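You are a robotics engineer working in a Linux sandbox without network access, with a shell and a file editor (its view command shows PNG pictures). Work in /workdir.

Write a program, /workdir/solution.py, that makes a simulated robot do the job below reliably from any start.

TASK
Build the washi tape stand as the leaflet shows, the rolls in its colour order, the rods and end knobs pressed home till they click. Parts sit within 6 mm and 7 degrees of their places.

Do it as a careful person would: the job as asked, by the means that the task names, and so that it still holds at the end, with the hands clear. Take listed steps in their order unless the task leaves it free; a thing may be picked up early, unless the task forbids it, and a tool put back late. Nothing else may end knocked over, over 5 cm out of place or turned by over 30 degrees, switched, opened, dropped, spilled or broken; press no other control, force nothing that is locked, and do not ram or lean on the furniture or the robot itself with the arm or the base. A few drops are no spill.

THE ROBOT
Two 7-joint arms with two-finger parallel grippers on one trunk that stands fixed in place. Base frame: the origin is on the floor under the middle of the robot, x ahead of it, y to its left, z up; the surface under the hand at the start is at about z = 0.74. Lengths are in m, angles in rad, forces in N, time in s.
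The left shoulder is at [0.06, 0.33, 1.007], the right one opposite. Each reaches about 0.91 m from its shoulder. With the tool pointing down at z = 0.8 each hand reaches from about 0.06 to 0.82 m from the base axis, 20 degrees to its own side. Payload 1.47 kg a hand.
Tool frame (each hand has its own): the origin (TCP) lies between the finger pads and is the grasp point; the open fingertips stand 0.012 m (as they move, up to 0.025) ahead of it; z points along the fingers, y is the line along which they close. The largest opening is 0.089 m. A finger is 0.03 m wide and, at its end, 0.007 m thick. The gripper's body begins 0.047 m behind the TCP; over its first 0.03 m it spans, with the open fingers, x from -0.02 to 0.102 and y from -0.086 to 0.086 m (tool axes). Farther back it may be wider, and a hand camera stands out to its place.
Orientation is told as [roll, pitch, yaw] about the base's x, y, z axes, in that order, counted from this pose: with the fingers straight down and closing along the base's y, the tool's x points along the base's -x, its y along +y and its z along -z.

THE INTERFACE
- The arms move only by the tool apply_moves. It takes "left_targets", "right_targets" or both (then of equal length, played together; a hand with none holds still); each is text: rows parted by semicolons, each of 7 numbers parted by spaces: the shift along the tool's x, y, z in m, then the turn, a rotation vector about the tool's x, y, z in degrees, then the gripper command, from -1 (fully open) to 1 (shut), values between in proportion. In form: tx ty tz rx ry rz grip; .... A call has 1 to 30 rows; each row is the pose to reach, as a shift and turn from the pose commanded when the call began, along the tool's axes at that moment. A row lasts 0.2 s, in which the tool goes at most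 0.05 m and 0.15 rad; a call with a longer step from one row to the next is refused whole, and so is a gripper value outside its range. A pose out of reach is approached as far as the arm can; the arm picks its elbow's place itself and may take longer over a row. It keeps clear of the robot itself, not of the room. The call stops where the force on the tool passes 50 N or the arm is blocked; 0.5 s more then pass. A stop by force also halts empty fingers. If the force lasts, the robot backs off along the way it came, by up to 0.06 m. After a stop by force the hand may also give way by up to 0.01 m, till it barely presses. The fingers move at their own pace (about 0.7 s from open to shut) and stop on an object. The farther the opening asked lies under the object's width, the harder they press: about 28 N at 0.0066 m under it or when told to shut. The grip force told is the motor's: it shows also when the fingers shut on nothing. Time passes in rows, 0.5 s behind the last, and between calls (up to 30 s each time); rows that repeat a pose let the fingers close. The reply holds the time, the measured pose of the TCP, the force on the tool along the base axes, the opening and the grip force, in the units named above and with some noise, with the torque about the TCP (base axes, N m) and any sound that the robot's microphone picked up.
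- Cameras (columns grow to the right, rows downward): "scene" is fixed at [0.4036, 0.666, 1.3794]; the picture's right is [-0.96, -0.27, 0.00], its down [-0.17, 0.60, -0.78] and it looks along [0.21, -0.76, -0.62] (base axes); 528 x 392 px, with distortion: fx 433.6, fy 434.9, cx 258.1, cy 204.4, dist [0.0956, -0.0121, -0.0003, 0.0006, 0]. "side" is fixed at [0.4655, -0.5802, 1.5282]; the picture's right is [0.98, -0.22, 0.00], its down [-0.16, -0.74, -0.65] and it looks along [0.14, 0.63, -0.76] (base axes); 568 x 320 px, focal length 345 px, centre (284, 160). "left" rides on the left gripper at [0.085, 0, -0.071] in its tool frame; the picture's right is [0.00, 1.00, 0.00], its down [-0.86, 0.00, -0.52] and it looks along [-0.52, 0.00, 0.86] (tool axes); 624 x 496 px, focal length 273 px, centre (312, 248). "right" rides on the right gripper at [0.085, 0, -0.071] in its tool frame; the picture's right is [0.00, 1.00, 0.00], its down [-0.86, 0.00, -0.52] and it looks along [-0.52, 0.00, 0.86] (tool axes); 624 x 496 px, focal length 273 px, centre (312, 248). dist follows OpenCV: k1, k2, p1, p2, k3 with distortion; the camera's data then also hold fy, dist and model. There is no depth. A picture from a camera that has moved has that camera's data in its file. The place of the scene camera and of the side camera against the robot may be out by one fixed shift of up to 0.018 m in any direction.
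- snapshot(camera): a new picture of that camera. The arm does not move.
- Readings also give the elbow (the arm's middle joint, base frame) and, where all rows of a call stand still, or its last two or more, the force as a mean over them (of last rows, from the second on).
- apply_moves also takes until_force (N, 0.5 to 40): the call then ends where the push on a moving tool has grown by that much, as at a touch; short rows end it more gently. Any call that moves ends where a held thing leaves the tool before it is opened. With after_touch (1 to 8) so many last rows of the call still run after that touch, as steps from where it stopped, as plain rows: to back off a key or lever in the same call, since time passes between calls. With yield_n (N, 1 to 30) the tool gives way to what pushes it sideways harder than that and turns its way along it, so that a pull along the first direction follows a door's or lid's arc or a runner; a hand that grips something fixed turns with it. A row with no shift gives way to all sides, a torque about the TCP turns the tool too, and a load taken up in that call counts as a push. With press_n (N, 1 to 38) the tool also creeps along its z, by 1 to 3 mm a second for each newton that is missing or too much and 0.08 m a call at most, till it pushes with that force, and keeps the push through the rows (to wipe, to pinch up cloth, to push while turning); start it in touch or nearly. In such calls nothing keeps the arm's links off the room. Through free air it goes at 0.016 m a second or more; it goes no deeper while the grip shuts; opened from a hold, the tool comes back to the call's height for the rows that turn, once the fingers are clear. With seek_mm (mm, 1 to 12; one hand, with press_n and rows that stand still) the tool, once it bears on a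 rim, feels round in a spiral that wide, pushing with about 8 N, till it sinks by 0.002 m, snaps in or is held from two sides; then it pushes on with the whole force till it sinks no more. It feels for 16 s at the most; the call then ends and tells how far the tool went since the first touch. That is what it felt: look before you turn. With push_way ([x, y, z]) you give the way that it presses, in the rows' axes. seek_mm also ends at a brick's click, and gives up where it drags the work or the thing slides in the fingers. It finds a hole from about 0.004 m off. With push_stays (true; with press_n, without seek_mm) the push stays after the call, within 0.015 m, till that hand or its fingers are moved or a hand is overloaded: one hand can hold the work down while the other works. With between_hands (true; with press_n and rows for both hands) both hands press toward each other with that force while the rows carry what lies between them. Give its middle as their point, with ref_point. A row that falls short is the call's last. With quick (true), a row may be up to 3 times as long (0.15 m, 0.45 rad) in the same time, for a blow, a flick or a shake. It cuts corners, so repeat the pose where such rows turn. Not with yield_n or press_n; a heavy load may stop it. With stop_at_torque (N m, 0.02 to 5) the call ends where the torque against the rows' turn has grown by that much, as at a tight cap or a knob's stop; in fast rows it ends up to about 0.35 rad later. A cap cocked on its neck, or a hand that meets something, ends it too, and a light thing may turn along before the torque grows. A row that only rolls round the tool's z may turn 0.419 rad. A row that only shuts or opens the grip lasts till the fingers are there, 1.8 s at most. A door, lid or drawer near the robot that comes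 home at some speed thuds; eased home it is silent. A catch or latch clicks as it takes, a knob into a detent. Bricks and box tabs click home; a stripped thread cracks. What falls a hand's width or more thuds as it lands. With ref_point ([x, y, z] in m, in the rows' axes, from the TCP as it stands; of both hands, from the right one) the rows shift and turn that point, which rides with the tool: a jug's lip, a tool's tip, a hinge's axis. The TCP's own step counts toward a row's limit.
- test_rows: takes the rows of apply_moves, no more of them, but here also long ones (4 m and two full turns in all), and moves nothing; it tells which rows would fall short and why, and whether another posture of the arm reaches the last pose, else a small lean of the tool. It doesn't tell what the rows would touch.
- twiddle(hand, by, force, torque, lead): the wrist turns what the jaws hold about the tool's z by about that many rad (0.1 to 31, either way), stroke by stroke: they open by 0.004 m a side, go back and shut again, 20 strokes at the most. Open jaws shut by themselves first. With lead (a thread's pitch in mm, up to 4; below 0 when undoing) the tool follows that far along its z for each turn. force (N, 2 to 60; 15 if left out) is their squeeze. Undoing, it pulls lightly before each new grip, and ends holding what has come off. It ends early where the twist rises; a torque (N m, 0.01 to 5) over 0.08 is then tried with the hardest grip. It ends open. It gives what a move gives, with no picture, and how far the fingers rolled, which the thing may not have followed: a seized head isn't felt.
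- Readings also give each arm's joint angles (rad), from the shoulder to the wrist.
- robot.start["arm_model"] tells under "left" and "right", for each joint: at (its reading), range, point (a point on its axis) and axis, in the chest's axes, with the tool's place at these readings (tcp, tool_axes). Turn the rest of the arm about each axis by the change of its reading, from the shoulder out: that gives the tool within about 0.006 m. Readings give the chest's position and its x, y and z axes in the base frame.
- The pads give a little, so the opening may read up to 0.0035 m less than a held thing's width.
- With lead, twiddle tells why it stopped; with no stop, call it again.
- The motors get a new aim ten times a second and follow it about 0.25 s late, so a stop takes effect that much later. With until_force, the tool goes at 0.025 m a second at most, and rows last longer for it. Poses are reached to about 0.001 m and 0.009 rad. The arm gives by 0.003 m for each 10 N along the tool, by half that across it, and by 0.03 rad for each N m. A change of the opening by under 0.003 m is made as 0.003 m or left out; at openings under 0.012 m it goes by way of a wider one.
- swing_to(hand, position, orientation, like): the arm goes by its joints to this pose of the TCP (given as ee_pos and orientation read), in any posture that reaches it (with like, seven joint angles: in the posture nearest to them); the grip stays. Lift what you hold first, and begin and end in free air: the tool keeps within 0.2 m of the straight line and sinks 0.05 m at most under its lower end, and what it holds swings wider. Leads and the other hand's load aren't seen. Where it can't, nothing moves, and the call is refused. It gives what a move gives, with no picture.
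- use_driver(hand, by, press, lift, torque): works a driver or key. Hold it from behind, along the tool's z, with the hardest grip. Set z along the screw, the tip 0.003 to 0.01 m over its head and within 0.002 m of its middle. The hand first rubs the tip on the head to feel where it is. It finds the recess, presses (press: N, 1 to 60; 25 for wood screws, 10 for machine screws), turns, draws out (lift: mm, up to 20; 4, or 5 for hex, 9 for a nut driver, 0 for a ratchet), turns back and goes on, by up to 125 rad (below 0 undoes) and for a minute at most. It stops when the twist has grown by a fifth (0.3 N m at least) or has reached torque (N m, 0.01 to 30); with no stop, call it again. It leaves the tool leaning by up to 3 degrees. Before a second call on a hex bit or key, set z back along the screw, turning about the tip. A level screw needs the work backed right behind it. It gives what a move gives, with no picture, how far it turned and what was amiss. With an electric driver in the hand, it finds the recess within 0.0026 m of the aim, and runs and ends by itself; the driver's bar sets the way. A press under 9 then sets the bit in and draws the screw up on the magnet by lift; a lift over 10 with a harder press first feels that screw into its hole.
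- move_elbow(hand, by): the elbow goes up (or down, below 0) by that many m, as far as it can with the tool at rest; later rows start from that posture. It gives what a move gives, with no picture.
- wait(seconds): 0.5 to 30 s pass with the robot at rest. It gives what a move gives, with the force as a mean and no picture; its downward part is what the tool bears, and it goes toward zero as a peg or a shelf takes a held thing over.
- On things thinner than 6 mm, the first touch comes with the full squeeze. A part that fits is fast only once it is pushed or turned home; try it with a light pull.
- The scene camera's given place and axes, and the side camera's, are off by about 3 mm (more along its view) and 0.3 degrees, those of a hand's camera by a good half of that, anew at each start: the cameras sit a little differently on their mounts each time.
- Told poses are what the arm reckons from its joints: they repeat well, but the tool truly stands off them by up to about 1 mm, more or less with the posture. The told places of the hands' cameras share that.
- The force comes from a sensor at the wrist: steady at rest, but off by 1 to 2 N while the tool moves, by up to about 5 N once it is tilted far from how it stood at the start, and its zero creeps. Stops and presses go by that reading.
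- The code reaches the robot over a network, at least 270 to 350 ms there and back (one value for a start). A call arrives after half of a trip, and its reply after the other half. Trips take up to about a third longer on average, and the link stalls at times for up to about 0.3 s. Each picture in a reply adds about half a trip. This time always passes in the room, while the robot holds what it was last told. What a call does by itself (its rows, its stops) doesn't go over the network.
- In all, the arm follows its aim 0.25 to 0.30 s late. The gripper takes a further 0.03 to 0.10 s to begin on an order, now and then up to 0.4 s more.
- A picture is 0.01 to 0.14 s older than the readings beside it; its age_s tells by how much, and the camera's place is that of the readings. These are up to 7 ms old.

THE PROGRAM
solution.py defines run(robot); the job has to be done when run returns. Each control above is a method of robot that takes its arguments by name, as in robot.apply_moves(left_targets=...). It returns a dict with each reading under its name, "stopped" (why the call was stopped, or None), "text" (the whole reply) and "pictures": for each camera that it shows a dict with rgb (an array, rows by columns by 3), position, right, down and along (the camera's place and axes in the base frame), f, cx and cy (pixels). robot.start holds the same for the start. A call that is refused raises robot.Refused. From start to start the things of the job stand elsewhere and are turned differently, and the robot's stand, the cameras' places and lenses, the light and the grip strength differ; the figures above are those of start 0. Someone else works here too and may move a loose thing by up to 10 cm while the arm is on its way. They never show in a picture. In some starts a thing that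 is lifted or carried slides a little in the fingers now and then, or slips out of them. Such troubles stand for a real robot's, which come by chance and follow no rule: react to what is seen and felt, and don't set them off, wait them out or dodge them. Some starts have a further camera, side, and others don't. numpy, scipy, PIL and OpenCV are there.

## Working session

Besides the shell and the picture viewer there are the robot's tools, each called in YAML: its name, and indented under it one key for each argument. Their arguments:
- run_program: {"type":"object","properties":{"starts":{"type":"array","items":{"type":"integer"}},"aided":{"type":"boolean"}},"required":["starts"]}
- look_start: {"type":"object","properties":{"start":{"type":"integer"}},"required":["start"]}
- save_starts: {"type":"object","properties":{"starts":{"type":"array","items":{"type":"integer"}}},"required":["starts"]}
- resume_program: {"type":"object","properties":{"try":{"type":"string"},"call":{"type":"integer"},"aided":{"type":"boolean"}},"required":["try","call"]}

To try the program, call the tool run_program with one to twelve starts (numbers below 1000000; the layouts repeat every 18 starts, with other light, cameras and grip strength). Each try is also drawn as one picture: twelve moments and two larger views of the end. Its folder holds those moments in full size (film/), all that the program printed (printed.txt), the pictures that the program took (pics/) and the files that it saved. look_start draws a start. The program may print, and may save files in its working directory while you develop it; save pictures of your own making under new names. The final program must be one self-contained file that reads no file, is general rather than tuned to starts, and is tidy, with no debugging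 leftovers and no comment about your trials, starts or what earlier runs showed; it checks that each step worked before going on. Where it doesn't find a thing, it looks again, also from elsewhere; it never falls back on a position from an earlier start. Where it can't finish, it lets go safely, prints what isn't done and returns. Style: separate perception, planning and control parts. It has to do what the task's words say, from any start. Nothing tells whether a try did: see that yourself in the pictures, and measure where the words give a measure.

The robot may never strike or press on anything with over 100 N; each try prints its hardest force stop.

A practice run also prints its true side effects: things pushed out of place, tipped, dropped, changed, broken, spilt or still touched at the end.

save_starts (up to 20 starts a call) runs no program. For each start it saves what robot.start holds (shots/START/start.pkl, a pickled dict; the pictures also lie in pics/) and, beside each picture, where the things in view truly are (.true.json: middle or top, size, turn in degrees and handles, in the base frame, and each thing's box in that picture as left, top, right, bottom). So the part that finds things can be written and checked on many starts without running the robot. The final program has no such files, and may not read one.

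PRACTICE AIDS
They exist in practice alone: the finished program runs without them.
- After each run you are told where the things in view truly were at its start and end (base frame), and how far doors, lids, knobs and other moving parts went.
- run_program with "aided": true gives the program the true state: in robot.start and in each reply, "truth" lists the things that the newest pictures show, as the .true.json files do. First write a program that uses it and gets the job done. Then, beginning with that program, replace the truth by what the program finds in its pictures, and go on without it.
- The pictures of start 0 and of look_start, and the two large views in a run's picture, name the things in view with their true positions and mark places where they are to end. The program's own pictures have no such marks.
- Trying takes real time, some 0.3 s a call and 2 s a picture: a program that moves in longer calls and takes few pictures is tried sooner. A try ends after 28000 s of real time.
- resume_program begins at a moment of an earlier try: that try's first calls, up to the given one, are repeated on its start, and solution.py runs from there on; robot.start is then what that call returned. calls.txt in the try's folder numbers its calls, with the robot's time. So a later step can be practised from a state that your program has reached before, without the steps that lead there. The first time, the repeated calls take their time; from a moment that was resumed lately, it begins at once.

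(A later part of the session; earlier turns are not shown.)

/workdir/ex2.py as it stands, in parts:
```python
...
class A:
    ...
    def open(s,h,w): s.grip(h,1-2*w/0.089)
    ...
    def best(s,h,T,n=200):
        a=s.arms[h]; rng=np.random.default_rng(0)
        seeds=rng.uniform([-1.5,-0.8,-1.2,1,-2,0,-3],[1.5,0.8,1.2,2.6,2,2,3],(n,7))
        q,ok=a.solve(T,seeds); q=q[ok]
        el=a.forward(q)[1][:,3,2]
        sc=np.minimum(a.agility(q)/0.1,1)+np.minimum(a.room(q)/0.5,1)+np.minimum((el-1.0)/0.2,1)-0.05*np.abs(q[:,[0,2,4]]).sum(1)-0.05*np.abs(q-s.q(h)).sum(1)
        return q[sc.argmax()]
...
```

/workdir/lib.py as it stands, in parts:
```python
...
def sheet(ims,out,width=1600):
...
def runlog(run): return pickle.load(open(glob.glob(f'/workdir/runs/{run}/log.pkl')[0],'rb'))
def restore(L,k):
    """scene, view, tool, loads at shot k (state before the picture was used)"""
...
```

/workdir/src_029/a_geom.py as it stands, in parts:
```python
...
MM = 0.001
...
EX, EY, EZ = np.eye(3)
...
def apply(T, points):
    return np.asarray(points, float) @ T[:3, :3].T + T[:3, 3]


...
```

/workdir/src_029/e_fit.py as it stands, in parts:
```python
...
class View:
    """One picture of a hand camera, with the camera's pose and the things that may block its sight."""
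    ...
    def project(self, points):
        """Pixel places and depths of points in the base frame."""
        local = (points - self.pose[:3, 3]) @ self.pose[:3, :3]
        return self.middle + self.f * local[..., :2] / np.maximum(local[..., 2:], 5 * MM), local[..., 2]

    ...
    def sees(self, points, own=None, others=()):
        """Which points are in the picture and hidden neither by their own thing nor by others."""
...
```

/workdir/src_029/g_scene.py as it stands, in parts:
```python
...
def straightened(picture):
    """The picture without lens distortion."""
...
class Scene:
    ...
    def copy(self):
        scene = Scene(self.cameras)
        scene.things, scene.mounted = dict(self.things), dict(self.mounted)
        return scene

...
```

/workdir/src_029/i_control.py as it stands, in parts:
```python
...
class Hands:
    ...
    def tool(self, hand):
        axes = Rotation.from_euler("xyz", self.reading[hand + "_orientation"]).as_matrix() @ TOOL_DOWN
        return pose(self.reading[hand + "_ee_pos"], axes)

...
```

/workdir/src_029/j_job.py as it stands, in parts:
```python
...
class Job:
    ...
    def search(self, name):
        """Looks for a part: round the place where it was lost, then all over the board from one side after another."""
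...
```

```bash
cd /workdir && sed -n 456,530p runs/029_start125/log.txt | cut -c1-220; grep -h "REFUSED" runs/02[789]_*/log.txt | cut -c1-260
```

```text
== MOUNT purple after call 343
fetch purple 0.125
   344 716s apply L[599.5 207.1 886.6] e[0.2 -0.1 -0.2] o70.4 F[1.1 -0.4 0.4]   
   345 718s apply L[599.5 256.3 936.8] e[0.3 -0.4 0.5] o70.4 F[1.0 -0.6 0.3]   
   346 721s swing L[300.7 559.0 1078.9] e[0.7 -1.0 -1.1] o70.4 F[0.9 -0.5 0.5] q[-0.70 -0.50 -0.04 2.19 -0.02 1.45 1.62] dq0.01  
take right purple
   347 723s apply R[598.6 43.5 870.5] e[-0.5 0.4 -0.1] o56.4 F[-1.3 0.1 -0.3]   
   348 725s swing R[558.7 153.0 988.7] e[0.4 0.1 -0.2] o56.4 F[-1.4 0.3 -0.7] q[0.67 0.50 -0.05 1.49 0.79 0.89 0.90] dq0.02  
   349 729s swing R[370.1 391.2 826.4] e[0.5 0.3 -0.1] o56.4 F[-1.4 -0.1 -0.2] q[0.87 0.96 0.39 1.38 0.27 0.16 -1.19] dq0.10  
   shot 50 right
  -> find purple True [0.83] [377.4 444.6 752.3] moved[0.4 -0.3 0.1]
   352 735s apply R[371.6 438.0 775.8] e[-0.3 0.1 0.2] o56.4 F[-1.6 0.9 -0.2]   
   353 737s apply R[371.7 437.8 775.3] e[-0.2 -0.1 -0.3] o43.2 F[-1.7 0.4 -0.3]   
   354 739s apply R[371.8 437.7 835.8] e[-0.1 -0.2 0.2] o43.2 F[-1.7 0.5 -0.6]   
  -> take right purple True cost 4.2 open 58 cpu1.1
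   355 746s swing R[771.0 83.2 1134.4] e[-1.2 2.0 -0.9] o43.2 F[-1.3 0.1 -0.2] q[0.60 0.68 -0.13 1.08 0.47 0.42 -0.40] dq0.04  
   REFUSED right from [0.599 0.684 -0.134 1.084 0.473 0.424 -0.396] to [0.494 0.605 -0.062 1.687 1.128 0.823 1.221] [599.2 50.1 857.9] other [-0.700 -0.496 -0.045 2.185 -0.024 1.452 1.620] every row is in reach
  -> route right none cpu5.9
!!  Setback('the right arm has no clear way')
regroup purple
== MOUNT purple after call 355
   REFUSED right from [0.599 0.684 -0.134 1.084 0.473 0.424 -0.396] to [0.822 0.664 -0.492 1.670 1.349 1.002 1.160] [599.2 50.1 857.9] other [-0.700 -0.496 -0.045 2.185 -0.024 1.452 1.620] every row is in reach
  -> route right none cpu5.3
!!  Setback('the right arm has no clear way')
regroup purple
== MOUNT purple after call 355
   REFUSED right from [0.599 0.684 -0.134 1.084 0.473 0.424 -0.396] to [0.165 0.628 0.352 1.712 0.878 0.671 1.328] [599.2 50.1 857.9] other [-0.700 -0.496 -0.045 2.185 -0.024 1.452 1.620] every row is in reach
  -> route right none cpu5.0
!!  Setback('the right arm has no clear way')
regroup purple
lay_down right
   shot 51 right
  -> load purple tries 11 best 0.90 d[0.8 -0.1 -0.9] t[0.2 -1.5 0.2]
   358 776s swing R[434.0 -95.2 839.8] e[0.8 -0.3 -0.2] o43.2 F[-1.5 0.5 -0.6] q[0.21 0.30 0.01 2.17 0.86 1.15 -2.44] dq0.03  
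   359 780s apply R[433.6 -94.6 779.6] e[0.0 0.0 0.0] o43.2 F[-1.4 0.6 0.1]  stopped in row 16 (right hand): TOUCH 
release right
   360 782s apply R[433.6 -94.6 779.6] e[0.0 0.0 0.0] o55.2 F[-1.3 0.2 0.0]   
   361 784s apply R[458.7 -139.3 827.7] e[0.0 -0.6 -0.1] o55.2 F[-1.3 0.2 -0.6]   
sweep
   362 786s swing R[299.5 -560.2 1080.0] e[-0.5 -0.2 0.0] o55.2 F[-1.0 0.5 0.2] q[-0.74 -0.50 -0.02 2.18 -0.01 1.45 -2.33] dq0.06  
   363 790s swing L[438.9 401.7 1002.1] e[-0.0 -0.1 0.6] o70.4 F[0.8 -0.3 -0.1] q[-0.39 -0.39 -0.01 2.39 0.46 1.09 -0.41] dq0.02  
   364 794s swing L[469.1 267.9 925.1] e[0.1 -0.1 0.2] o70.4 F[0.6 -0.4 0.0] q[-0.07 -0.29 0.01 2.60 0.94 0.73 -2.43] dq0.06  
   365 795s apply L[469.2 267.9 925.2] e[0.2 -0.1 0.3] o88.8 F[0.7 -0.3 0.2]   
   shot 52 left
   368 801s swing L[433.4 326.0 892.2] e[0.0 0.5 0.3] o88.8 F[0.7 -0.2 0.1] q[-0.04 -0.29 0.05 2.59 0.02 0.74 0.01] dq0.02  
   369 805s swing L[466.0 383.6 923.8] e[0.0 0.4 0.1] o88.8 F[0.9 -0.5 0.0] q[-0.02 -0.29 0.11 2.61 -0.90 0.72 2.43] dq0.05  
   shot 53 left
   372 810s swing L[299.9 560.2 1080.3] e[-0.1 0.2 0.3] o88.8 F[0.8 -0.3 0.1] q[-0.90 -0.50 0.10 2.18 0.05 1.46 2.33] dq0.00  
   373 812s swing R[467.6 -196.6 925.8] e[0.1 -0.5 -0.2] o55.2 F[-1.3 0.4 -0.2] q[-0.23 -0.30 0.39 2.60 1.11 0.66 -2.37] dq0.02  
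   374 814s apply R[468.4 -196.1 925.9] e[0.9 0.0 -0.1] o88.8 F[-1.6 0.6 -0.2]   
   shot 54 right
   377 818s swing R[501.6 51.2 938.7] e[0.6 -0.1 -0.8] o88.8 F[-1.0 0.4 0.1] q[0.60 0.52 0.09 1.41 0.05 1.35 -2.47] dq0.03  
   shot 55 right
  -> measure_stand base d[2.2 -0.2 0.5] t[-0.0 0.0 1.4] s0.22 n715 cpu0.4
== MOUNT purple after call 379
fetch purple 0.125
take right purple
   380 824s apply R[501.5 51.0 939.1] e[0.5 -0.3 -0.4] o58.0 F[-0.8 0.5 0.1]   
   381 826s swing R[458.3 -137.9 828.3] e[0.4 -0.1 0.1] o58.0 F[-1.3 0.4 -0.5] q[0.12 0.35 0.01 2.11 0.79 1.17 -2.46] dq0.01  
   shot 56 right
  -> find purple True [0.84] [430.7 -89.3 756.5] moved[0.0 0.1 -0.7]
   384 833s apply R[433.7 -95.0 777.6] e[0.1 -0.5 -0.3] o58.0 F[-1.4 0.2 -0.4]   
   385 835s apply R[433.9 -95.2 777.8] e[0.3 -0.7 -0.1] o43.2 F[-1.3 0.3 -0.3]   
   386 837s apply R[433.6 -94.7 837.7] e[-0.0 -0.2 -0.2] o43.2 F[-1.5 0.3 -0.8]   
  -> take right purple True cost 3.1 open 58 cpu0.4
  -> route right 3 pieces cpu0.3
   387 840s swing R[513.0 -91.0 822.5] e[0.6 -0.2 -0.1] o43.2 F[-1.5 0.5 -0.6] q[-0.01 0.41 0.28 2.05 0.75 0.88 -0.97] dq0.01  
   388 843s swing R[599.3 -88.6 834.2] e[0.4 -0.5 -0.5] o43.2 F[-1.6 0.5 -0.6] q[-0.16 0.53 0.47 1.92 0.69 0.65 0.46] dq0.01  
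   389 846s swing R[599.5 51.6 858.3] e[0.4 -0.1 0.4] o43.2 F[-1.4 0.7 -0.8] q[-0.27 0.83 0.89 1.76 0.27 0.49 1.69] dq0.06  
hold 0.125
   390 847s apply L[300.1 560.2 1080.0] e[0.1 0.2 0.0] o69.9 F[0.8 -0.1 -0.1]   
   391 850s swing L[599.3 255.8 936.2] e[0.1 -0.7 -0.1] o69.9 F[0.8 -0.2 0.1] q[-0.23 0.36 0.09 1.80 0.79 1.25 1.06] dq0.01  
   shot 57 left
  -> measure_stand base d[0.0 0.6 0.2] t[0.0 0.0 0.1] s0.76 n359 cpu0.1
   394 856s apply L[598.7 207.1 886.4] e[-0.5 -0.4 -0.4] o69.9 F[0.8 0.2 0.1]   
   REFUSED right from [1.040 1.038 0.157 1.018 0.482 0.752 -1.674] to [0.642 0.248 -0.283 1.719 1.083 0.584 0.684] [672.8 -19.5 1092.4] other [-0.843 -0.496 0.059 2.182 0.028 1.454 -0.010] right hand would fall short: row 1 (row 1: joint 7 at its end (1 is at 
   REFUSED right from [1.021 0.857 0.065 1.216 -0.614 1.054 -1.459] to [0.534 0.626 -0.173 1.117 0.390 0.947 1.026] [721.4 14.5 1053.2] other [-0.653 -0.339 0.002 2.059 0.000 1.422 1.702] right hand would fall short: row 1 (row 1: joint 7 at its end (1 is at t
   REFUSED right from [0.623 0.613 -0.080 1.300 -0.290 1.114 -0.145] to [0.394 0.695 0.046 1.363 0.493 0.752 1.639] [696.2 23.5 911.6] other [-0.653 -0.339 0.002 2.059 0.000 1.422 1.702] every row is in reach
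   REFUSED right from [0.623 0.613 -0.080 1.300 -0.290 1.114 -0.145] to [0.697 0.738 -0.403 1.332 0.851 0.876 1.479] [696.2 23.5 911.6] other [-0.653 -0.339 0.002 2.059 0.000 1.422 1.702] every row is in reach
   REFUSED right from [0.599 0.684 -0.134 1.084 0.473 0.424 -0.396] to [0.494 0.605 -0.062 1.687 1.128 0.823 1.221] [599.2 50.1 857.9] other [-0.700 -0.496 -0.045 2.185 -0.024 1.452 1.620] every row is in reach
   REFUSED right from [0.599 0.684 -0.134 1.084 0.473 0.424 -0.396] to [0.822 0.664 -0.492 1.670 1.349 1.002 1.160] [599.2 50.1 857.9] other [-0.700 -0.496 -0.045 2.185 -0.024 1.452 1.620] every row is in reach
   REFUSED right from [0.599 0.684 -0.134 1.084 0.473 0.424 -0.396] to [0.165 0.628 0.352 1.712 0.878 0.671 1.328] [599.2 50.1 857.9] other [-0.700 -0.496 -0.045 2.185 -0.024 1.452 1.620] every row is in reach
   REFUSED right from [1.047 1.040 0.143 1.009 0.487 0.759 -1.655] to [0.681 0.517 -0.173 1.391 0.842 0.786 0.909] [640.7 119.2 1041.2] other [-0.714 -0.496 -0.038 2.185 -0.017 1.450 1.609] every row is in reach
   REFUSED right from [1.016 0.859 0.073 1.215 -0.623 1.059 -1.452] to [0.402 0.690 0.061 1.262 0.108 1.075 0.108] [660.4 -14.1 910.3] other [-0.686 -0.497 -0.059 2.183 -0.030 1.454 1.621] every row is in reach
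   REFUSED right from [1.016 0.859 0.073 1.215 -0.623 1.059 -1.452] to [0.503 0.498 -0.127 0.944 0.103 1.025 0.834] [721.6 -23.9 1216.8] other [-0.686 -0.497 -0.059 2.183 -0.030 1.454 1.621] right hand would fall short: row 1 (row 1: joint 7 at its end (1 is a
   REFUSED right from [0.571 0.489 -0.033 1.093 -0.319 0.815 0.684] to [0.216 0.819 0.001 1.325 0.932 1.035 1.268] [698.5 -46.9 857.9] other [-0.866 -0.494 0.077 2.180 0.037 1.456 1.552] every row is in reach
```

```bash
cd /workdir && sed -n 1,60p runs/029_start135/log.txt | cut -c1-200 | grep -v "^   [0-9]"; grep -n "enter upright" -A40 runs/029_start135/log.txt | grep -v "^[0-9]*-   [0-9]" | cut -c1-200 | head -60
```

```text
   shot 0 left
   shot 1 right
   shot 2 left
   shot 3 right
  -> find leaflet True [0.70] [680.0 151.9 871.1]
  -> find base True [0.78] [451.1 99.8 764.5]
  -> find holder True [0.77] [481.0 320.0 756.7]
sweep
   shot 4 left
   shot 5 left
   shot 6 right
   shot 7 right
  -> find leaflet True [0.72] [679.5 152.2 871.0] moved[-0.5 0.4 -0.1]
  -> find base True [0.74] [450.7 100.0 764.5] moved[-0.4 0.2 -0.0]
  -> find holder True [0.78] [480.3 319.5 756.7] moved[-0.6 -0.5 -0.0]
  -> find upright True [0.67] [294.7 59.2 757.0]
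  -> find red True [0.69] [395.5 -283.0 747.5]
  -> find orange True [0.67] [414.2 255.6 756.5]
  -> find yellow True [0.67] [424.5 -210.9 756.5]
  -> find green True [0.71] [377.0 -114.5 756.5]
  -> find blue True [0.67] [261.0 159.7 756.5]
  -> find purple True [0.69] [420.0 326.5 756.5]
  -> find pink True [0.69] [267.4 -188.6 756.5]
  -> find teal True [0.67] [301.1 -63.8 756.5]
  -> find black True [0.70] [343.2 -213.2 756.5]
  -> find long rod True [1.04] [479.9 349.8 808.7]
  -> find short rod True [0.60] [305.0 281.6 761.0]
  -> find first knob True [0.81] [317.0 354.5 757.0]
  -> find second knob True [0.62] [297.0 229.8 757.0]
== MOUNT upright after call 27
make_room
fetch upright
take right upright
   shot 8 right
  -> find upright True [1.21] [295.1 59.4 757.0] moved[0.4 0.1 0.0]
  -> take right upright True cost 3.2 open 64 cpu0.8
enter upright
   shot 9 right
  -> load upright tries 11 best 0.77 d[-0.2 -0.0 1.3] t[-0.0 -0.3 0.1]
  -> measure_stand base d[-0.1 1.1 -0.3] t[-0.0 -0.0 -0.0] s0.90 n288 cpu0.0
  -> measure_seat upright base d[1.1 -0.5 -0.9] t[0.0 -0.0 -0.1] s0.29 n279 cpu0.3
55:enter upright
56-   shot 9 right
57-  -> load upright tries 11 best 0.77 d[-0.2 -0.0 1.3] t[-0.0 -0.3 0.1]
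58-  -> measure_stand base d[-0.1 1.1 -0.3] t[-0.0 -0.0 -0.0] s0.90 n288 cpu0.0
59-  -> measure_seat upright base d[1.1 -0.5 -0.9] t[0.0 -0.0 -0.1] s0.29 n279 cpu0.3
64-  -> feed gone 7.4 of 29.0 aside [0.0 -0.0 0.0] calls 3
67-  -> feed gone 7.8 of 7.4 aside [-0.0 0.0 -0.0] calls 2
70-   shot 10 right
71-  -> load upright tries 11 best 0.79 d[0.1 0.0 -0.0] t[-0.0 0.0 -0.0]
72-  -> measure_stand base d[0.3 0.2 -0.0] t[0.0 -0.0 -0.0] s0.93 n286 cpu0.0
73-  -> measure_seat upright base d[0.9 -0.4 -0.6] t[0.1 -0.0 -0.1] s0.29 n278 cpu0.3
78-  -> feed gone 6.8 of 29.0 aside [-0.0 -0.0 0.0] calls 3
81-  -> feed gone 7.5 of 6.8 aside [0.0 -0.0 -0.0] calls 2
84-   shot 11 right
85-  -> load upright tries 11 best 0.79 d[-0.1 -0.0 0.0] t[0.0 0.1 0.0]
86-  -> measure_stand base d[-0.1 -0.5 -0.2] t[0.0 -0.0 -0.0] s0.95 n285 cpu0.0
87-  -> measure_seat upright base d[1.1 -0.8 -1.0] t[0.0 -0.0 -0.1] s0.28 n278 cpu0.3
92-  -> feed gone 6.6 of 29.0 aside [-0.0 0.0 -0.0] calls 3
94-  -> feed gone 6.1 of 6.6 aside [0.0 0.0 0.0] calls 1
```

```bash
cd /workdir && cat t41.py; for d in runs/02[789]_*; do python3 - "$d" <<'E'
import sys,re
L=open(sys.argv[1]+'/log.txt').read().split('\n')
out=[];on=False
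for l in L:
    if l.startswith('enter upright'): on=True
    elif l.startswith('release') : on=False
    if on and '-> feed' in l and 'of 29' in l: out.append(re.search(r'gone (\S+).*aside (\[.*\])',l).groups())
    if on and '-> load' in l: ld=l.split('best')[1]
print(sys.argv[1][5:],' | '.join(a+' '+b for a,b in out), ld)
E
done
```

```text
import re,glob,sys
for f in sorted(glob.glob(f'runs/{sys.argv[1]}_*/log.txt')):
    L=open(f).read().split('\n'); cur=None; out=[]
    for i,l in enumerate(L):
        if l.startswith('enter'): cur=l[6:]; out.append([cur,[]])
        if 'measure_seat' in l and out: ms=re.search(r'd(\[.*?\]) t.*? s([\d.]+)',l).groups()
        if 'feed gone' in l and cur:
            m=re.search(r'gone (\S+) of (\S+) aside (\[.*?\])',l); out[-1][1].append((m.group(1),m.group(2),m.group(3),ms))
    for n,v in out:
        if len(v)>1 or (len(sys.argv)>2 and sys.argv[2] in n): print(f[5:17],n,' | '.join('%s/%s a%s seat%s s%s'%(a,b,c,*d) for a,b,c,d in v))
027_start100 27.9 [-1.1 -1.1 -0.0]  0.85 d[0.5 0.0 4.0] t[-0.1 0.2 0.2]
027_start101 4.0 [-0.4 -0.4 0.0] | 3.7 [-0.0 0.0 0.0] | 27.9 [-3.1 -0.8 0.0]  0.87 d[1.4 0.3 -1.7] t[-0.1 1.5 0.3]
027_start102 27.8 [-1.7 -0.9 -0.0]  0.85 d[-0.3 0.0 1.1] t[-0.1 0.5 0.2]
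027_start103   0.82 d[0.0 0.0 0.0] t[0.0 -0.0 -0.0]
027_start104 28.4 [-0.9 -1.2 -0.0]  0.79 d[0.3 -0.1 0.8] t[-0.1 -0.2 -0.0]
027_start105 28.4 [0.0 -0.0 0.0]  0.88 d[-0.9 -0.0 0.1] t[-0.2 0.1 -0.1]
027_start106 28.0 [-1.4 -0.7 0.0]  0.85 d[-0.4 0.0 0.7] t[-0.1 0.3 0.2]
027_start107 28.3 [-1.2 -1.9 0.0]  0.86 d[-0.4 -0.0 0.6] t[0.1 -0.2 0.1]
027_start108 28.5 [0.5 0.1 0.0]  0.84 d[0.3 -0.0 -0.0] t[-0.0 -0.0 -0.1]
027_start109 27.7 [-1.7 -1.4 -0.0]  0.82 d[-0.4 -0.0 0.3] t[0.2 0.2 0.0]
027_start110 28.2 [-1.5 -0.4 -0.0]  0.88 d[-0.7 -0.0 0.9] t[0.2 0.5 -0.1]
027_start111 7.3 [0.0 0.0 0.0] | 28.3 [-1.0 -1.1 0.0]  0.85 d[0.0 -0.0 -0.0] t[0.0 -0.0 -0.0]
028_start112 3.9 [-0.2 -0.1 0.0] | 4.3 [-0.1 -0.1 0.0] | 5.9 [-0.5 -0.2 0.0] | 4.3 [0.0 -0.0 0.0] | 4.3 [-0.3 -0.2 0.0] | 27.8 [-1.4 0.1 -0.0]  0.84 d[1.1 -0.2 -0.9] t[0.3 1.8 -0.1]
028_start113 27.9 [-1.4 -1.6 -0.0]  0.77 d[0.1 -0.0 -0.2] t[-0.1 -0.0 -0.0]
028_start114 28.4 [-0.1 -0.1 -0.0]  0.85 d[-0.5 -0.0 0.6] t[-0.1 -0.0 -0.2]
028_start115 28.4 [-0.7 -0.3 0.0]  0.79 d[-0.2 0.1 0.7] t[-0.2 0.2 0.0]
028_start116 28.1 [-1.3 -1.0 0.0]  0.82 d[-0.2 0.1 0.7] t[-0.0 0.0 -0.1]
028_start117 28.3 [-0.3 -0.4 -0.0]  0.84 d[-0.4 -0.0 0.3] t[-0.1 0.2 0.0]
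028_start118 28.0 [-0.8 -0.3 -0.0]  0.87 d[-0.8 0.0 1.2] t[-0.0 0.2 0.2]
028_start119 28.2 [-2.0 -1.9 -0.0]  0.86 d[1.7 -0.0 -0.5] t[-0.2 0.2 0.2]
028_start120 28.3 [-1.7 -1.3 -0.0]  0.88 d[-0.4 0.1 0.5] t[-0.0 0.3 0.1]
028_start121 28.2 [-1.8 -2.0 -0.0]  0.89 d[-0.4 0.1 0.2] t[0.1 0.1 -0.0]
028_start122 27.9 [-1.6 -1.6 -0.0]  0.81 d[-0.1 -0.1 0.2] t[0.0 -0.2 -0.2]
028_start123 27.9 [-1.0 -1.7 0.0]  0.76 d[0.1 -0.0 0.9] t[0.1 0.2 -0.1]
029_start124 27.8 [-1.1 -0.7 0.0]  0.84 d[-0.6 -0.0 0.2] t[0.0 0.5 -0.0]
029_start125 5.9 [0.0 0.0 0.0] | 28.3 [-1.6 -2.3 -0.0]  0.79 d[-0.0 -0.0 -0.0] t[0.1 -0.0 -0.0]
029_start126 28.7 [0.0 -0.0 0.0]  0.80 d[0.0 0.0 0.5] t[0.0 -0.1 0.0]
029_start127 28.4 [-1.3 -1.0 -0.0]  0.81 d[0.7 0.0 2.8] t[-0.1 -0.9 0.0]
029_start128 28.3 [-1.1 -0.5 -0.0]  0.84 d[0.3 0.0 1.4] t[0.1 0.5 0.0]
029_start129 6.9 [0.0 0.0 0.0] | 7.0 [0.0 0.0 -0.0] | 3.8 [-0.5 -0.5 0.0] | 28.0 [-2.3 -2.8 0.0]  0.82 d[0.0 0.0 0.0] t[0.0 -0.0 -0.1]
029_start130 28.2 [-1.1 -0.8 -0.0]  0.89 d[-0.2 0.0 0.7] t[-0.2 0.5 0.1]
029_start131 28.1 [-1.4 -1.8 -0.0]  0.74 d[0.4 0.0 1.1] t[-0.1 -0.1 0.1]
029_start132 28.3 [-1.6 -1.4 0.0]  0.80 d[-0.7 -0.0 1.3] t[-0.0 0.3 -0.0]
029_start133 28.4 [0.0 -0.0 0.0]  0.83 d[-0.4 0.1 0.5] t[-0.1 -0.2 -0.0]
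029_start134 6.2 [0.0 -0.0 0.0] | 28.3 [-2.0 -1.3 -0.0]  0.84 d[-0.0 0.0 -0.1] t[-0.1 0.1 -0.1]
029_start135 7.4 [0.0 -0.0 0.0] | 6.8 [-0.0 -0.0 0.0] | 6.6 [-0.0 0.0 -0.0] | 4.5 [-0.0 0.0 0.0] | 28.3 [0.5 -0.0 0.0]  0.81 d[-0.2 0.0 0.1] t[-0.0 0.0 -0.0]
```

```bash
cd /workdir && cat > t50.py <<'E'
import re,glob,sys,numpy as np,collections
np.set_printoptions(precision=2,suppress=True)
S=collections.defaultdict(list); M=collections.defaultdict(list)
for f in sorted(glob.glob(f'runs/{sys.argv[1]}_*/log.txt')):
    cur=None; fe=[]
    for l in open(f).read().split('\n'):
        if l.startswith('enter'): cur=l[6:]; fe=[]
        if 'feed gone' in l and cur:
            m=re.search(r'gone (\S+) of (\S+) aside \[(.*?)\]',l); fe.append((float(m.group(1)),float(m.group(2)),np.array(m.group(3).split(),float)))
        if l.startswith('release') and cur:
            k=cur if ('rod' in cur or 'knob' in cur or cur=='upright') else ('roll first' if cur in('red','pink') else 'roll last' if cur in ('purple','black') else 'roll')
            if len(fe)==1: S[k].append(fe[0][2])
            M[k].append((len(fe)-1)//2); cur=None
for k,v in S.items(): print(k,len(v),np.mean(v,0),np.std(v,0),'misses',np.bincount(np.maximum(M[k],0)))
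E
python3 t50.py '02[789]'; grep -n "enter upright" -A32 runs/029_start131/log.txt | cut -c1-170; grep -n "enter upright" -A62 runs/029_start129/log.txt | grep -v "measure_\|shot" | cut -c1-170
```

```text
upright 28 [-1.05 -0.93  0.  ] [0.64 0.65 0.  ] misses [30  3  0  1  1  1]
long rod 32 [-1.97  0.    2.05] [0.7  0.   0.65] misses [33  1  1]
short rod 27 [-2.23  0.    2.07] [1.1  0.   1.05] misses [29  5  1  1  0  2]
roll first 69 [-0.08  0.   -0.12] [0.27 0.   0.43] misses [70]
roll 175 [-0.03 -0.   -0.06] [0.17 0.01 0.24] misses [176]
roll last 69 [-0.03  0.    0.03] [0.12 0.   0.11] misses [70]
first knob 35 [-1.95  0.    1.48] [0.88 0.02 0.82] misses [35]
second knob 35 [-1.27 -0.    0.85] [0.62 0.02 0.63] misses [35]
81:enter upright
82-   shot 11 right
83-  -> load upright tries 11 best 0.74 d[0.4 0.0 1.1] t[-0.1 -0.1 0.1]
84-  -> measure_stand base d[-0.5 0.6 -1.0] t[-0.0 0.0 -0.2] s0.97 n92 cpu0.0
85-  -> measure_seat upright base d[-2.0 0.1 2.5] t[-0.1 0.0 -0.0] s0.97 n93 cpu0.3
86-   59 142s apply R[599.7 78.3 857.7] e[0.5 0.1 0.1] o50.1 F[0.4 1.9 -0.9]   
87-   60 144s apply R[599.4 78.1 851.5] e[0.2 -0.1 -0.1] o50.1 F[0.4 2.0 -1.0]   
88-   61 145s apply R[599.5 78.2 845.3] e[0.3 -0.0 -0.3] o50.1 F[0.7 1.9 -1.2]   
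89-   62 146s apply R[599.3 78.4 839.6] e[0.1 0.2 0.0] o50.1 F[0.4 1.8 -1.0]   
90-   63 147s apply R[599.6 78.4 833.6] e[0.4 0.2 0.0] o50.1 F[0.3 1.8 -1.1]   
91-   64 148s apply R[599.6 78.5 830.0] e[0.4 0.3 1.8] o50.1 F[-0.8 1.0 2.4]   
92-   65 149s apply R[599.5 78.2 830.0] e[0.5 0.1 3.5] o50.1 F[0.2 0.9 3.6]   
93-   66 150s apply R[599.5 78.1 829.9] e[0.5 0.1 5.1] o50.1 F[-0.9 0.1 6.7]   
94-   67 151s apply R[599.6 78.1 829.9] e[0.9 0.6 6.7] o50.1 F[-2.1 -1.0 9.8]   
95-   68 152s apply R[600.0 77.9 829.7] e[2.0 1.2 8.1] o50.1 F[-0.4 0.4 10.1]   
96-   69 154s apply R[600.0 77.8 829.7] e[2.2 1.4 9.5] o50.1 F[-0.7 0.3 11.5]   
97-   70 155s apply R[598.0 77.3 830.1] e[0.2 0.9 0.4] o50.1 F[2.2 3.9 -0.7]   
98-  -> feed gone 28.1 of 29.0 aside [-1.4 -1.8 -0.0] calls 11
99-release right
100-   71 156s apply R[597.5 76.2 830.1] e[-0.3 -0.2 0.4] o62.4 F[0.3 1.9 -0.4]   
101-   72 158s apply R[598.2 7.0 843.9] e[0.2 -0.9 -0.1] o62.4 F[0.3 1.7 0.1]   
102-   shot 12 right
103-  -> measure_stand base d[-0.7 -0.5 -0.8] t[0.0 0.0 0.2] s0.88 n440 cpu0.1
104-  -> shows_mounted upright True cpu0.1
105-== MOUNT long rod after call 74
106-fetch long rod 0.06
107-relay long rod
108-   75 175s swing R[537.3 -288.0 988.6] e[0.9 1.1 0.6] o62.1 F[0.2 2.0 -0.4] q[-0.16 0.13 -0.11 1.97 0.82 1.40 -2.40] dq0.02  
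109-   76 178s swing R[300.6 -560.2 1080.2] e[0.6 -0.2 0.2] o62.1 F[-0.3 0.2 -0.1] q[-0.62 -0.49 -0.11 2.18 -0.05 1.46 -2.28] dq0.05  
110-take left long rod
111-   77 179s apply L[299.9 559.9 1080.2] e[-0.1 -0.1 0.2] o38.4 F[0.0 0.1 -0.2]   
112-   78 181s swing L[583.6 446.3 836.4] e[-0.3 -0.7 -0.5] o38.4 F[0.0 -0.2 -0.1] q[-0.22 0.38 -0.00 1.94 -0.00 0.83 -1.49] dq0.01  
113-   shot 13 left
80:enter upright
82-  -> load upright tries 11 best 0.80 d[-0.4 -0.0 -0.1] t[-0.1 0.2 0.0]
85-   58 146s apply R[551.5 129.8 860.0] e[0.7 0.1 0.3] o50.0 F[-0.4 0.1 -0.3]   
86-   59 147s apply R[551.1 129.7 853.6] e[0.3 -0.0 -0.1] o50.0 F[-1.0 -0.2 -0.3]   
87-   60 148s apply R[550.6 130.0 853.2] e[-0.2 0.3 5.5] o50.0 F[-4.2 -3.3 7.3]   
88-   61 149s apply R[550.6 129.8 852.5] e[-0.2 0.1 -0.7] o50.0 F[-0.7 0.0 -0.3]   
89-  -> feed gone 6.9 of 29.0 aside [0.0 0.0 0.0] calls 3
90-   62 150s apply R[550.5 129.6 859.4] e[-0.3 -0.1 0.2] o50.0 F[-0.4 0.2 -0.6]   
91-  -> feed gone 6.9 of 6.9 aside [-0.0 -0.0 0.0] calls 1
92-   63 152s apply R[550.4 129.6 885.6] e[-0.4 -0.1 -0.1] o50.0 F[-0.8 -0.1 -0.4]   
93-   64 154s apply L[300.3 559.6 1080.0] e[0.3 -0.4 0.0] o35.6 F[0.0 -0.1 -0.2]   
95-  -> load upright tries 11 best 0.81 d[0.0 -0.0 0.0] t[-0.1 -0.1 -0.0]
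98-   67 158s apply R[550.3 129.7 859.5] e[-0.3 -0.1 0.0] o50.0 F[-0.3 0.0 -0.3]   
99-   68 159s apply R[550.8 129.9 853.7] e[0.2 0.1 0.2] o50.0 F[-0.2 0.1 -0.2]   
100-   69 160s apply R[550.6 129.6 852.6] e[-0.0 -0.2 5.1] o50.0 F[-3.1 -3.0 7.2]   
101-   70 162s apply R[550.8 129.4 852.7] e[0.2 -0.4 0.1] o50.0 F[-0.4 0.0 -0.3]   
102-  -> feed gone 7.0 of 29.0 aside [0.0 0.0 -0.0] calls 3
103-   71 163s apply R[550.5 129.5 858.5] e[-0.1 -0.3 -0.1] o50.0 F[-0.5 -0.1 -0.6]   
104-   72 164s apply R[550.6 129.7 860.4] e[-0.0 -0.1 0.2] o50.0 F[-0.3 -0.2 -0.4]   
105-  -> feed gone 7.8 of 7.0 aside [-0.0 0.0 0.0] calls 2
106-   73 166s apply R[550.6 129.4 885.1] e[-0.0 -0.4 -0.4] o50.0 F[-0.4 -0.1 -0.5]   
107-   74 167s apply L[300.3 559.6 1080.1] e[0.3 -0.4 0.1] o35.6 F[0.0 -0.2 -0.3]   
109-  -> load upright tries 11 best 0.80 d[0.0 -0.0 -0.0] t[-0.0 -0.2 0.0]
112-   77 170s apply R[552.9 130.2 859.1] e[0.7 0.2 -0.4] o50.0 F[-0.2 0.0 -0.1]   
113-   78 172s apply R[552.6 130.3 855.8] e[0.4 0.3 2.3] o50.0 F[-0.7 0.0 3.1]   
114-   79 173s apply R[552.6 130.3 855.7] e[0.4 0.3 4.7] o50.0 F[-2.2 -2.0 6.8]   
115-   80 174s apply R[552.4 130.1 855.5] e[0.7 0.7 7.0] o50.0 F[-2.5 -1.8 10.0]   
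116-   81 176s apply R[551.7 129.7 855.9] e[0.0 0.3 0.4] o50.0 F[-0.5 0.1 -0.4]   
117-  -> feed gone 3.8 of 29.0 aside [-0.5 -0.5 0.0] calls 4
118-   82 178s apply R[551.9 129.4 859.1] e[0.2 -0.0 -0.7] o50.0 F[0.0 0.1 -0.3]   
119-  -> feed gone 3.2 of 3.8 aside [0.0 0.0 0.0] calls 1
120-   83 180s apply R[551.9 129.3 884.7] e[-0.3 -0.7 -0.8] o50.0 F[-0.3 0.2 -0.3]   
121-   84 181s apply L[300.3 559.6 1080.0] e[0.3 -0.4 0.0] o35.6 F[-0.1 0.1 -0.3]   
123-  -> load upright tries 11 best 0.82 d[0.0 0.0 0.0] t[0.0 -0.0 -0.1]
126-   87 184s apply R[550.4 130.9 859.2] e[-0.2 -0.3 -0.3] o50.0 F[-0.2 0.1 -0.3]   
127-   88 186s apply R[550.7 130.5 853.6] e[0.1 -0.7 0.1] o50.0 F[-0.4 -0.9 0.7]   
128-   89 187s apply R[550.6 130.1 847.0] e[0.0 -1.0 -0.5] o50.0 F[-0.6 -1.2 -0.3]   
129-   90 188s apply R[550.6 130.1 841.8] e[0.1 -0.7 0.3] o50.0 F[-0.4 -0.5 -0.2]   
130-   91 189s apply R[550.5 130.2 835.1] e[-0.0 -0.6 -0.4] o50.0 F[-0.6 -0.2 -0.1]   
131-   92 190s apply R[550.6 130.0 831.5] e[0.1 -0.8 1.4] o50.0 F[-1.3 -0.9 2.9]   
132-   93 191s apply R[550.7 130.0 831.5] e[0.4 -0.7 3.2] o50.0 F[-2.2 -1.9 5.9]   
133-   94 192s apply R[550.7 129.9 831.4] e[0.9 -0.2 4.9] o50.0 F[-1.7 -1.9 8.3]   
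134-   95 194s apply R[550.7 130.0 831.3] e[1.3 0.4 6.5] o50.0 F[-2.9 -3.0 11.0]   
135-   96 195s apply R[550.7 129.8 831.3] e[2.1 1.1 8.0] o50.0 F[-1.6 -1.4 11.5]   
136-   97 196s apply R[550.6 129.6 831.2] e[2.3 1.2 9.4] o50.0 F[-0.1 -0.7 12.3]   
137-   98 198s apply R[549.2 129.0 831.7] e[0.9 0.6 0.5] o50.0 F[1.2 2.1 0.3]   
138-  -> feed gone 28.0 of 29.0 aside [-2.3 -2.8 0.0] calls 11
139-release right
140-   99 199s apply R[548.7 128.8 831.0] e[0.4 0.4 -0.2] o62.4 F[-0.2 0.0 0.7]   
141-   100 201s apply R[548.1 59.5 845.9] e[-0.5 -0.4 0.4] o62.4 F[-0.3 0.1 0.3]   
```

```bash
cd /workdir && cat lib.py | head -60; cat rect.py | head -30; ls shots | head -50 | tr '\n' ' '; ls runs/029_start124 runs/029_start124/pics | head -30
```

```text
import glob,json,pickle,sys,time
exec(''.join(open(f).read() for f in sorted(glob.glob('/workdir/src/*.py'))))
np.set_printoptions(precision=4,suppress=True,linewidth=200)
def load(f):
    d=json.load(open(f[:-4]+'.json')); d['rgb']=cv2.imread(f)[:,:,::-1].copy(); return d
def told(p): return pose(p['position'],axes_from(np.array(p['along']),np.array(p['right'])))
def survey(i): return pickle.load(open(f'/workdir/data/survey{i}.pkl','rb'))
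def draw(view,things,others=(),scale=3,crop=True,pad=25,gamma=0.75,match=False):
    im=(255*(np.clip(view.rgb,0,255)/255)**gamma).astype(np.uint8)[:,:,::-1]
    im=cv2.resize(im,None,fx=scale,fy=scale,interpolation=cv2.INTER_CUBIC).copy(); allp=[]
    for t in things:
        P,N=view.outline(t,[o for o in others if o is not t])
        if not len(P): continue
        uv,_=view.project(apply(t.pose,P)); allp.append(uv)
        for u in uv: cv2.circle(im,(int(u[0]*scale),int(u[1]*scale)),1 if scale>2 else 0,(0,0,255),-1)
    if crop and allp:
        a=np.vstack(allp); lo=np.maximum((a.min(0)-pad)*scale,0).astype(int); hi=((a.max(0)+pad)*scale).astype(int)
        im=im[lo[1]:hi[1],lo[0]:hi[0]]
    return im
def sheet(ims,out,width=1600):
    rows=[[]];w=0
    for im in ims:
        if w+im.shape[1]>width and rows[-1]: rows.append([]);w=0
        rows[-1].append(im);w+=im.shape[1]
    H=sum(max(i.shape[0] for i in r) for r in rows); W=max(sum(i.shape[1] for i in r) for r in rows)
    M=np.zeros((H,W,3),np.uint8);y=0
    for r in rows:
        x=0
        for im in r: M[y:y+im.shape[0],x:x+im.shape[1]]=im; x+=im.shape[1]
        y+=max(i.shape[0] for i in r)
    cv2.imwrite(out,M)
def runlog(run): return pickle.load(open(glob.glob(f'/workdir/runs/{run}/log.pkl')[0],'rb'))
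def restore(L,k):
    """scene, view, tool, loads at shot k (state before the picture was used)"""
    s=L['shots'][k]; st=s['state']; start=L['states']['start']
    cams={h:Camera.__new__(Camera) for h in HANDS}
    for h,c in cams.items(): c.mount,c.cast=st['cams'][h]
    sc=Scene(cams)
    for n,T in st['things'].items(): sc.put(Thing(n,KINDS[n].shape,T))
    sc.mounted=dict(st['mounted']); sc.lost=dict(st.get('lost',{}))
    H=Hands.__new__(Hands); H.reading=st['reading']; H.widths=st['widths']; H.grips=st['grips']; H.loads={h:l and Thing(l[0],KINDS[l[0]].shape,l[1]) for h,l in st['loads'].items()}
    pic=dict(s['pic'],rgb=cv2.imdecode(np.frombuffer(s['pic']['rgb'],np.uint8),1)); hand=s['hand']
    screens=[Thing("hand", hand_shape(H.opening(e), whole=e != hand), H.tool(e)) for e in HANDS]+[l.at(H.tool(e)@l.pose) for e,l in H.loads.items() if l is not None]
    shot=Shot(hand,pic,s['tool'],screens)
    return sc,(sc.view(shot) if 'board' in sc.things else None),H,shot
def mano(L,sc,H):
    pl=Planner(L['states']['start'],sc); return Manoeuvres(pl,H.state)
from lib import *
def rectify(view,T,u,v,origin,us,vs,res=0.1,step=5):
    a=np.arange(*us,res); b=np.arange(*vs,res)
    P=(np.array(origin)+a[None,:,None]*np.array(u)+b[:,None,None]*np.array(v))*MM
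    px,_=view.project(apply(T,P)); im=cv2.remap(view.rgb,(px[...,0]-.5).astype(np.float32),(px[...,1]-.5).astype(np.float32),cv2.INTER_CUBIC)
    im=np.clip((im-im.min())*255/(im.max()-im.min()),0,255).astype(np.uint8)[:,:,::-1].copy()
    for k in range(int(np.ceil(us[0])),int(us[1])):
        x=int((k-us[0])/res); cv2.line(im,(x,0),(x,14 if k%step==0 else 6),(0,0,255),1)
        if k%(2*step)==0: cv2.putText(im,str(k),(x-8,26),0,0.4,(0,0,255),1)
        if k%step==0:
            for j in range(int(np.ceil(vs[0])),int(vs[1])):
                if j%step==0: cv2.circle(im,(x,int((j-vs[0])/res)),1,(0,0,255),-1)
    for j in range(int(np.ceil(vs[0])),int(vs[1])):
        y=int((j-vs[0])/res); cv2.line(im,(0,y),(14 if j%step==0 else 6,y),(0,0,255),1)
        if j%(2*step)==0: cv2.putText(im,str(j),(16,y+4),0,0.4,(0,0,255),1)
    return im
if __name__=='__main__':
    L=runlog('021'); ims=[]
    T=pose((0.405,0.001,0.757),axes_from(EY,EX))
    for k in (8,4):
        sc,view,H,shot=restore(L,k)
        ims.append(rectify(view,T,(0,0,1),(1,0,0),(0,8*np.sign(T[2,1]),0),(-84,84),(-31,31),0.11))
    sheet(ims,'v/a.png')
0 1 10 11 12 13 14 15 16 17 2 3 4 5 6 7 8 9 runs/029_start124:
calls.txt
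film
film.png
log.pkl
log.txt
pics
printed.txt
solution.py

runs/029_start124/pics:
000_left.json
000_left.png
000_right.json
000_right.png
000_scene.json
000_scene.png
000_side.json
000_side.png
004_left.json
004_left.png
007_right.json
007_right.png
012_left.json
012_left.png
015_right.json
015_right.png
023_left.json
023_left.png
027_left.json
```

```bash
cd /workdir && cat > t51.py <<'E'
from lib import *
ims=[]
for d in sorted(glob.glob('runs/02[89]_*')):
    L=runlog(d[5:]); sc,_,_,_=restore(L,9); T=sc['leaflet'].pose
    a=np.arange(210,-210,-1.1); b=np.linspace(1,0,270)
    P=(np.array([0,0,4.])+a[None,:,None]*EY+b[:,None,None]*np.array([146,0,258.5]))*MM
    W=apply(T,P); best=None
    for k in range(8):
        _,_,_,shot=restore(L,k); v=View(straightened(shot.picture),shot.tool@sc.cameras[shot.hand].mount,shot.screens)
        n=v.sees(W[::10,::10].reshape(-1,3)).mean()
        if best is None or n>best[0]+0.03: best=n,v
    v=best[1]; px,_=v.project(W)
    im=cv2.remap(v.rgb,(px[...,0]-.5).astype(np.float32),(px[...,1]-.5).astype(np.float32),cv2.INTER_CUBIC)
    im=np.clip(im*230/np.percentile(im,95),0,255).astype(np.uint8)[:,:,::-1].copy(); cv2.putText(im,d[-3:],(4,16),0,0.6,(0,0,255),2); ims.append(im)
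sheet(ims,'v/a.png',width=2000)
E
OMP_NUM_THREADS=1 python3 t51.py
```

```text
(no output)
```

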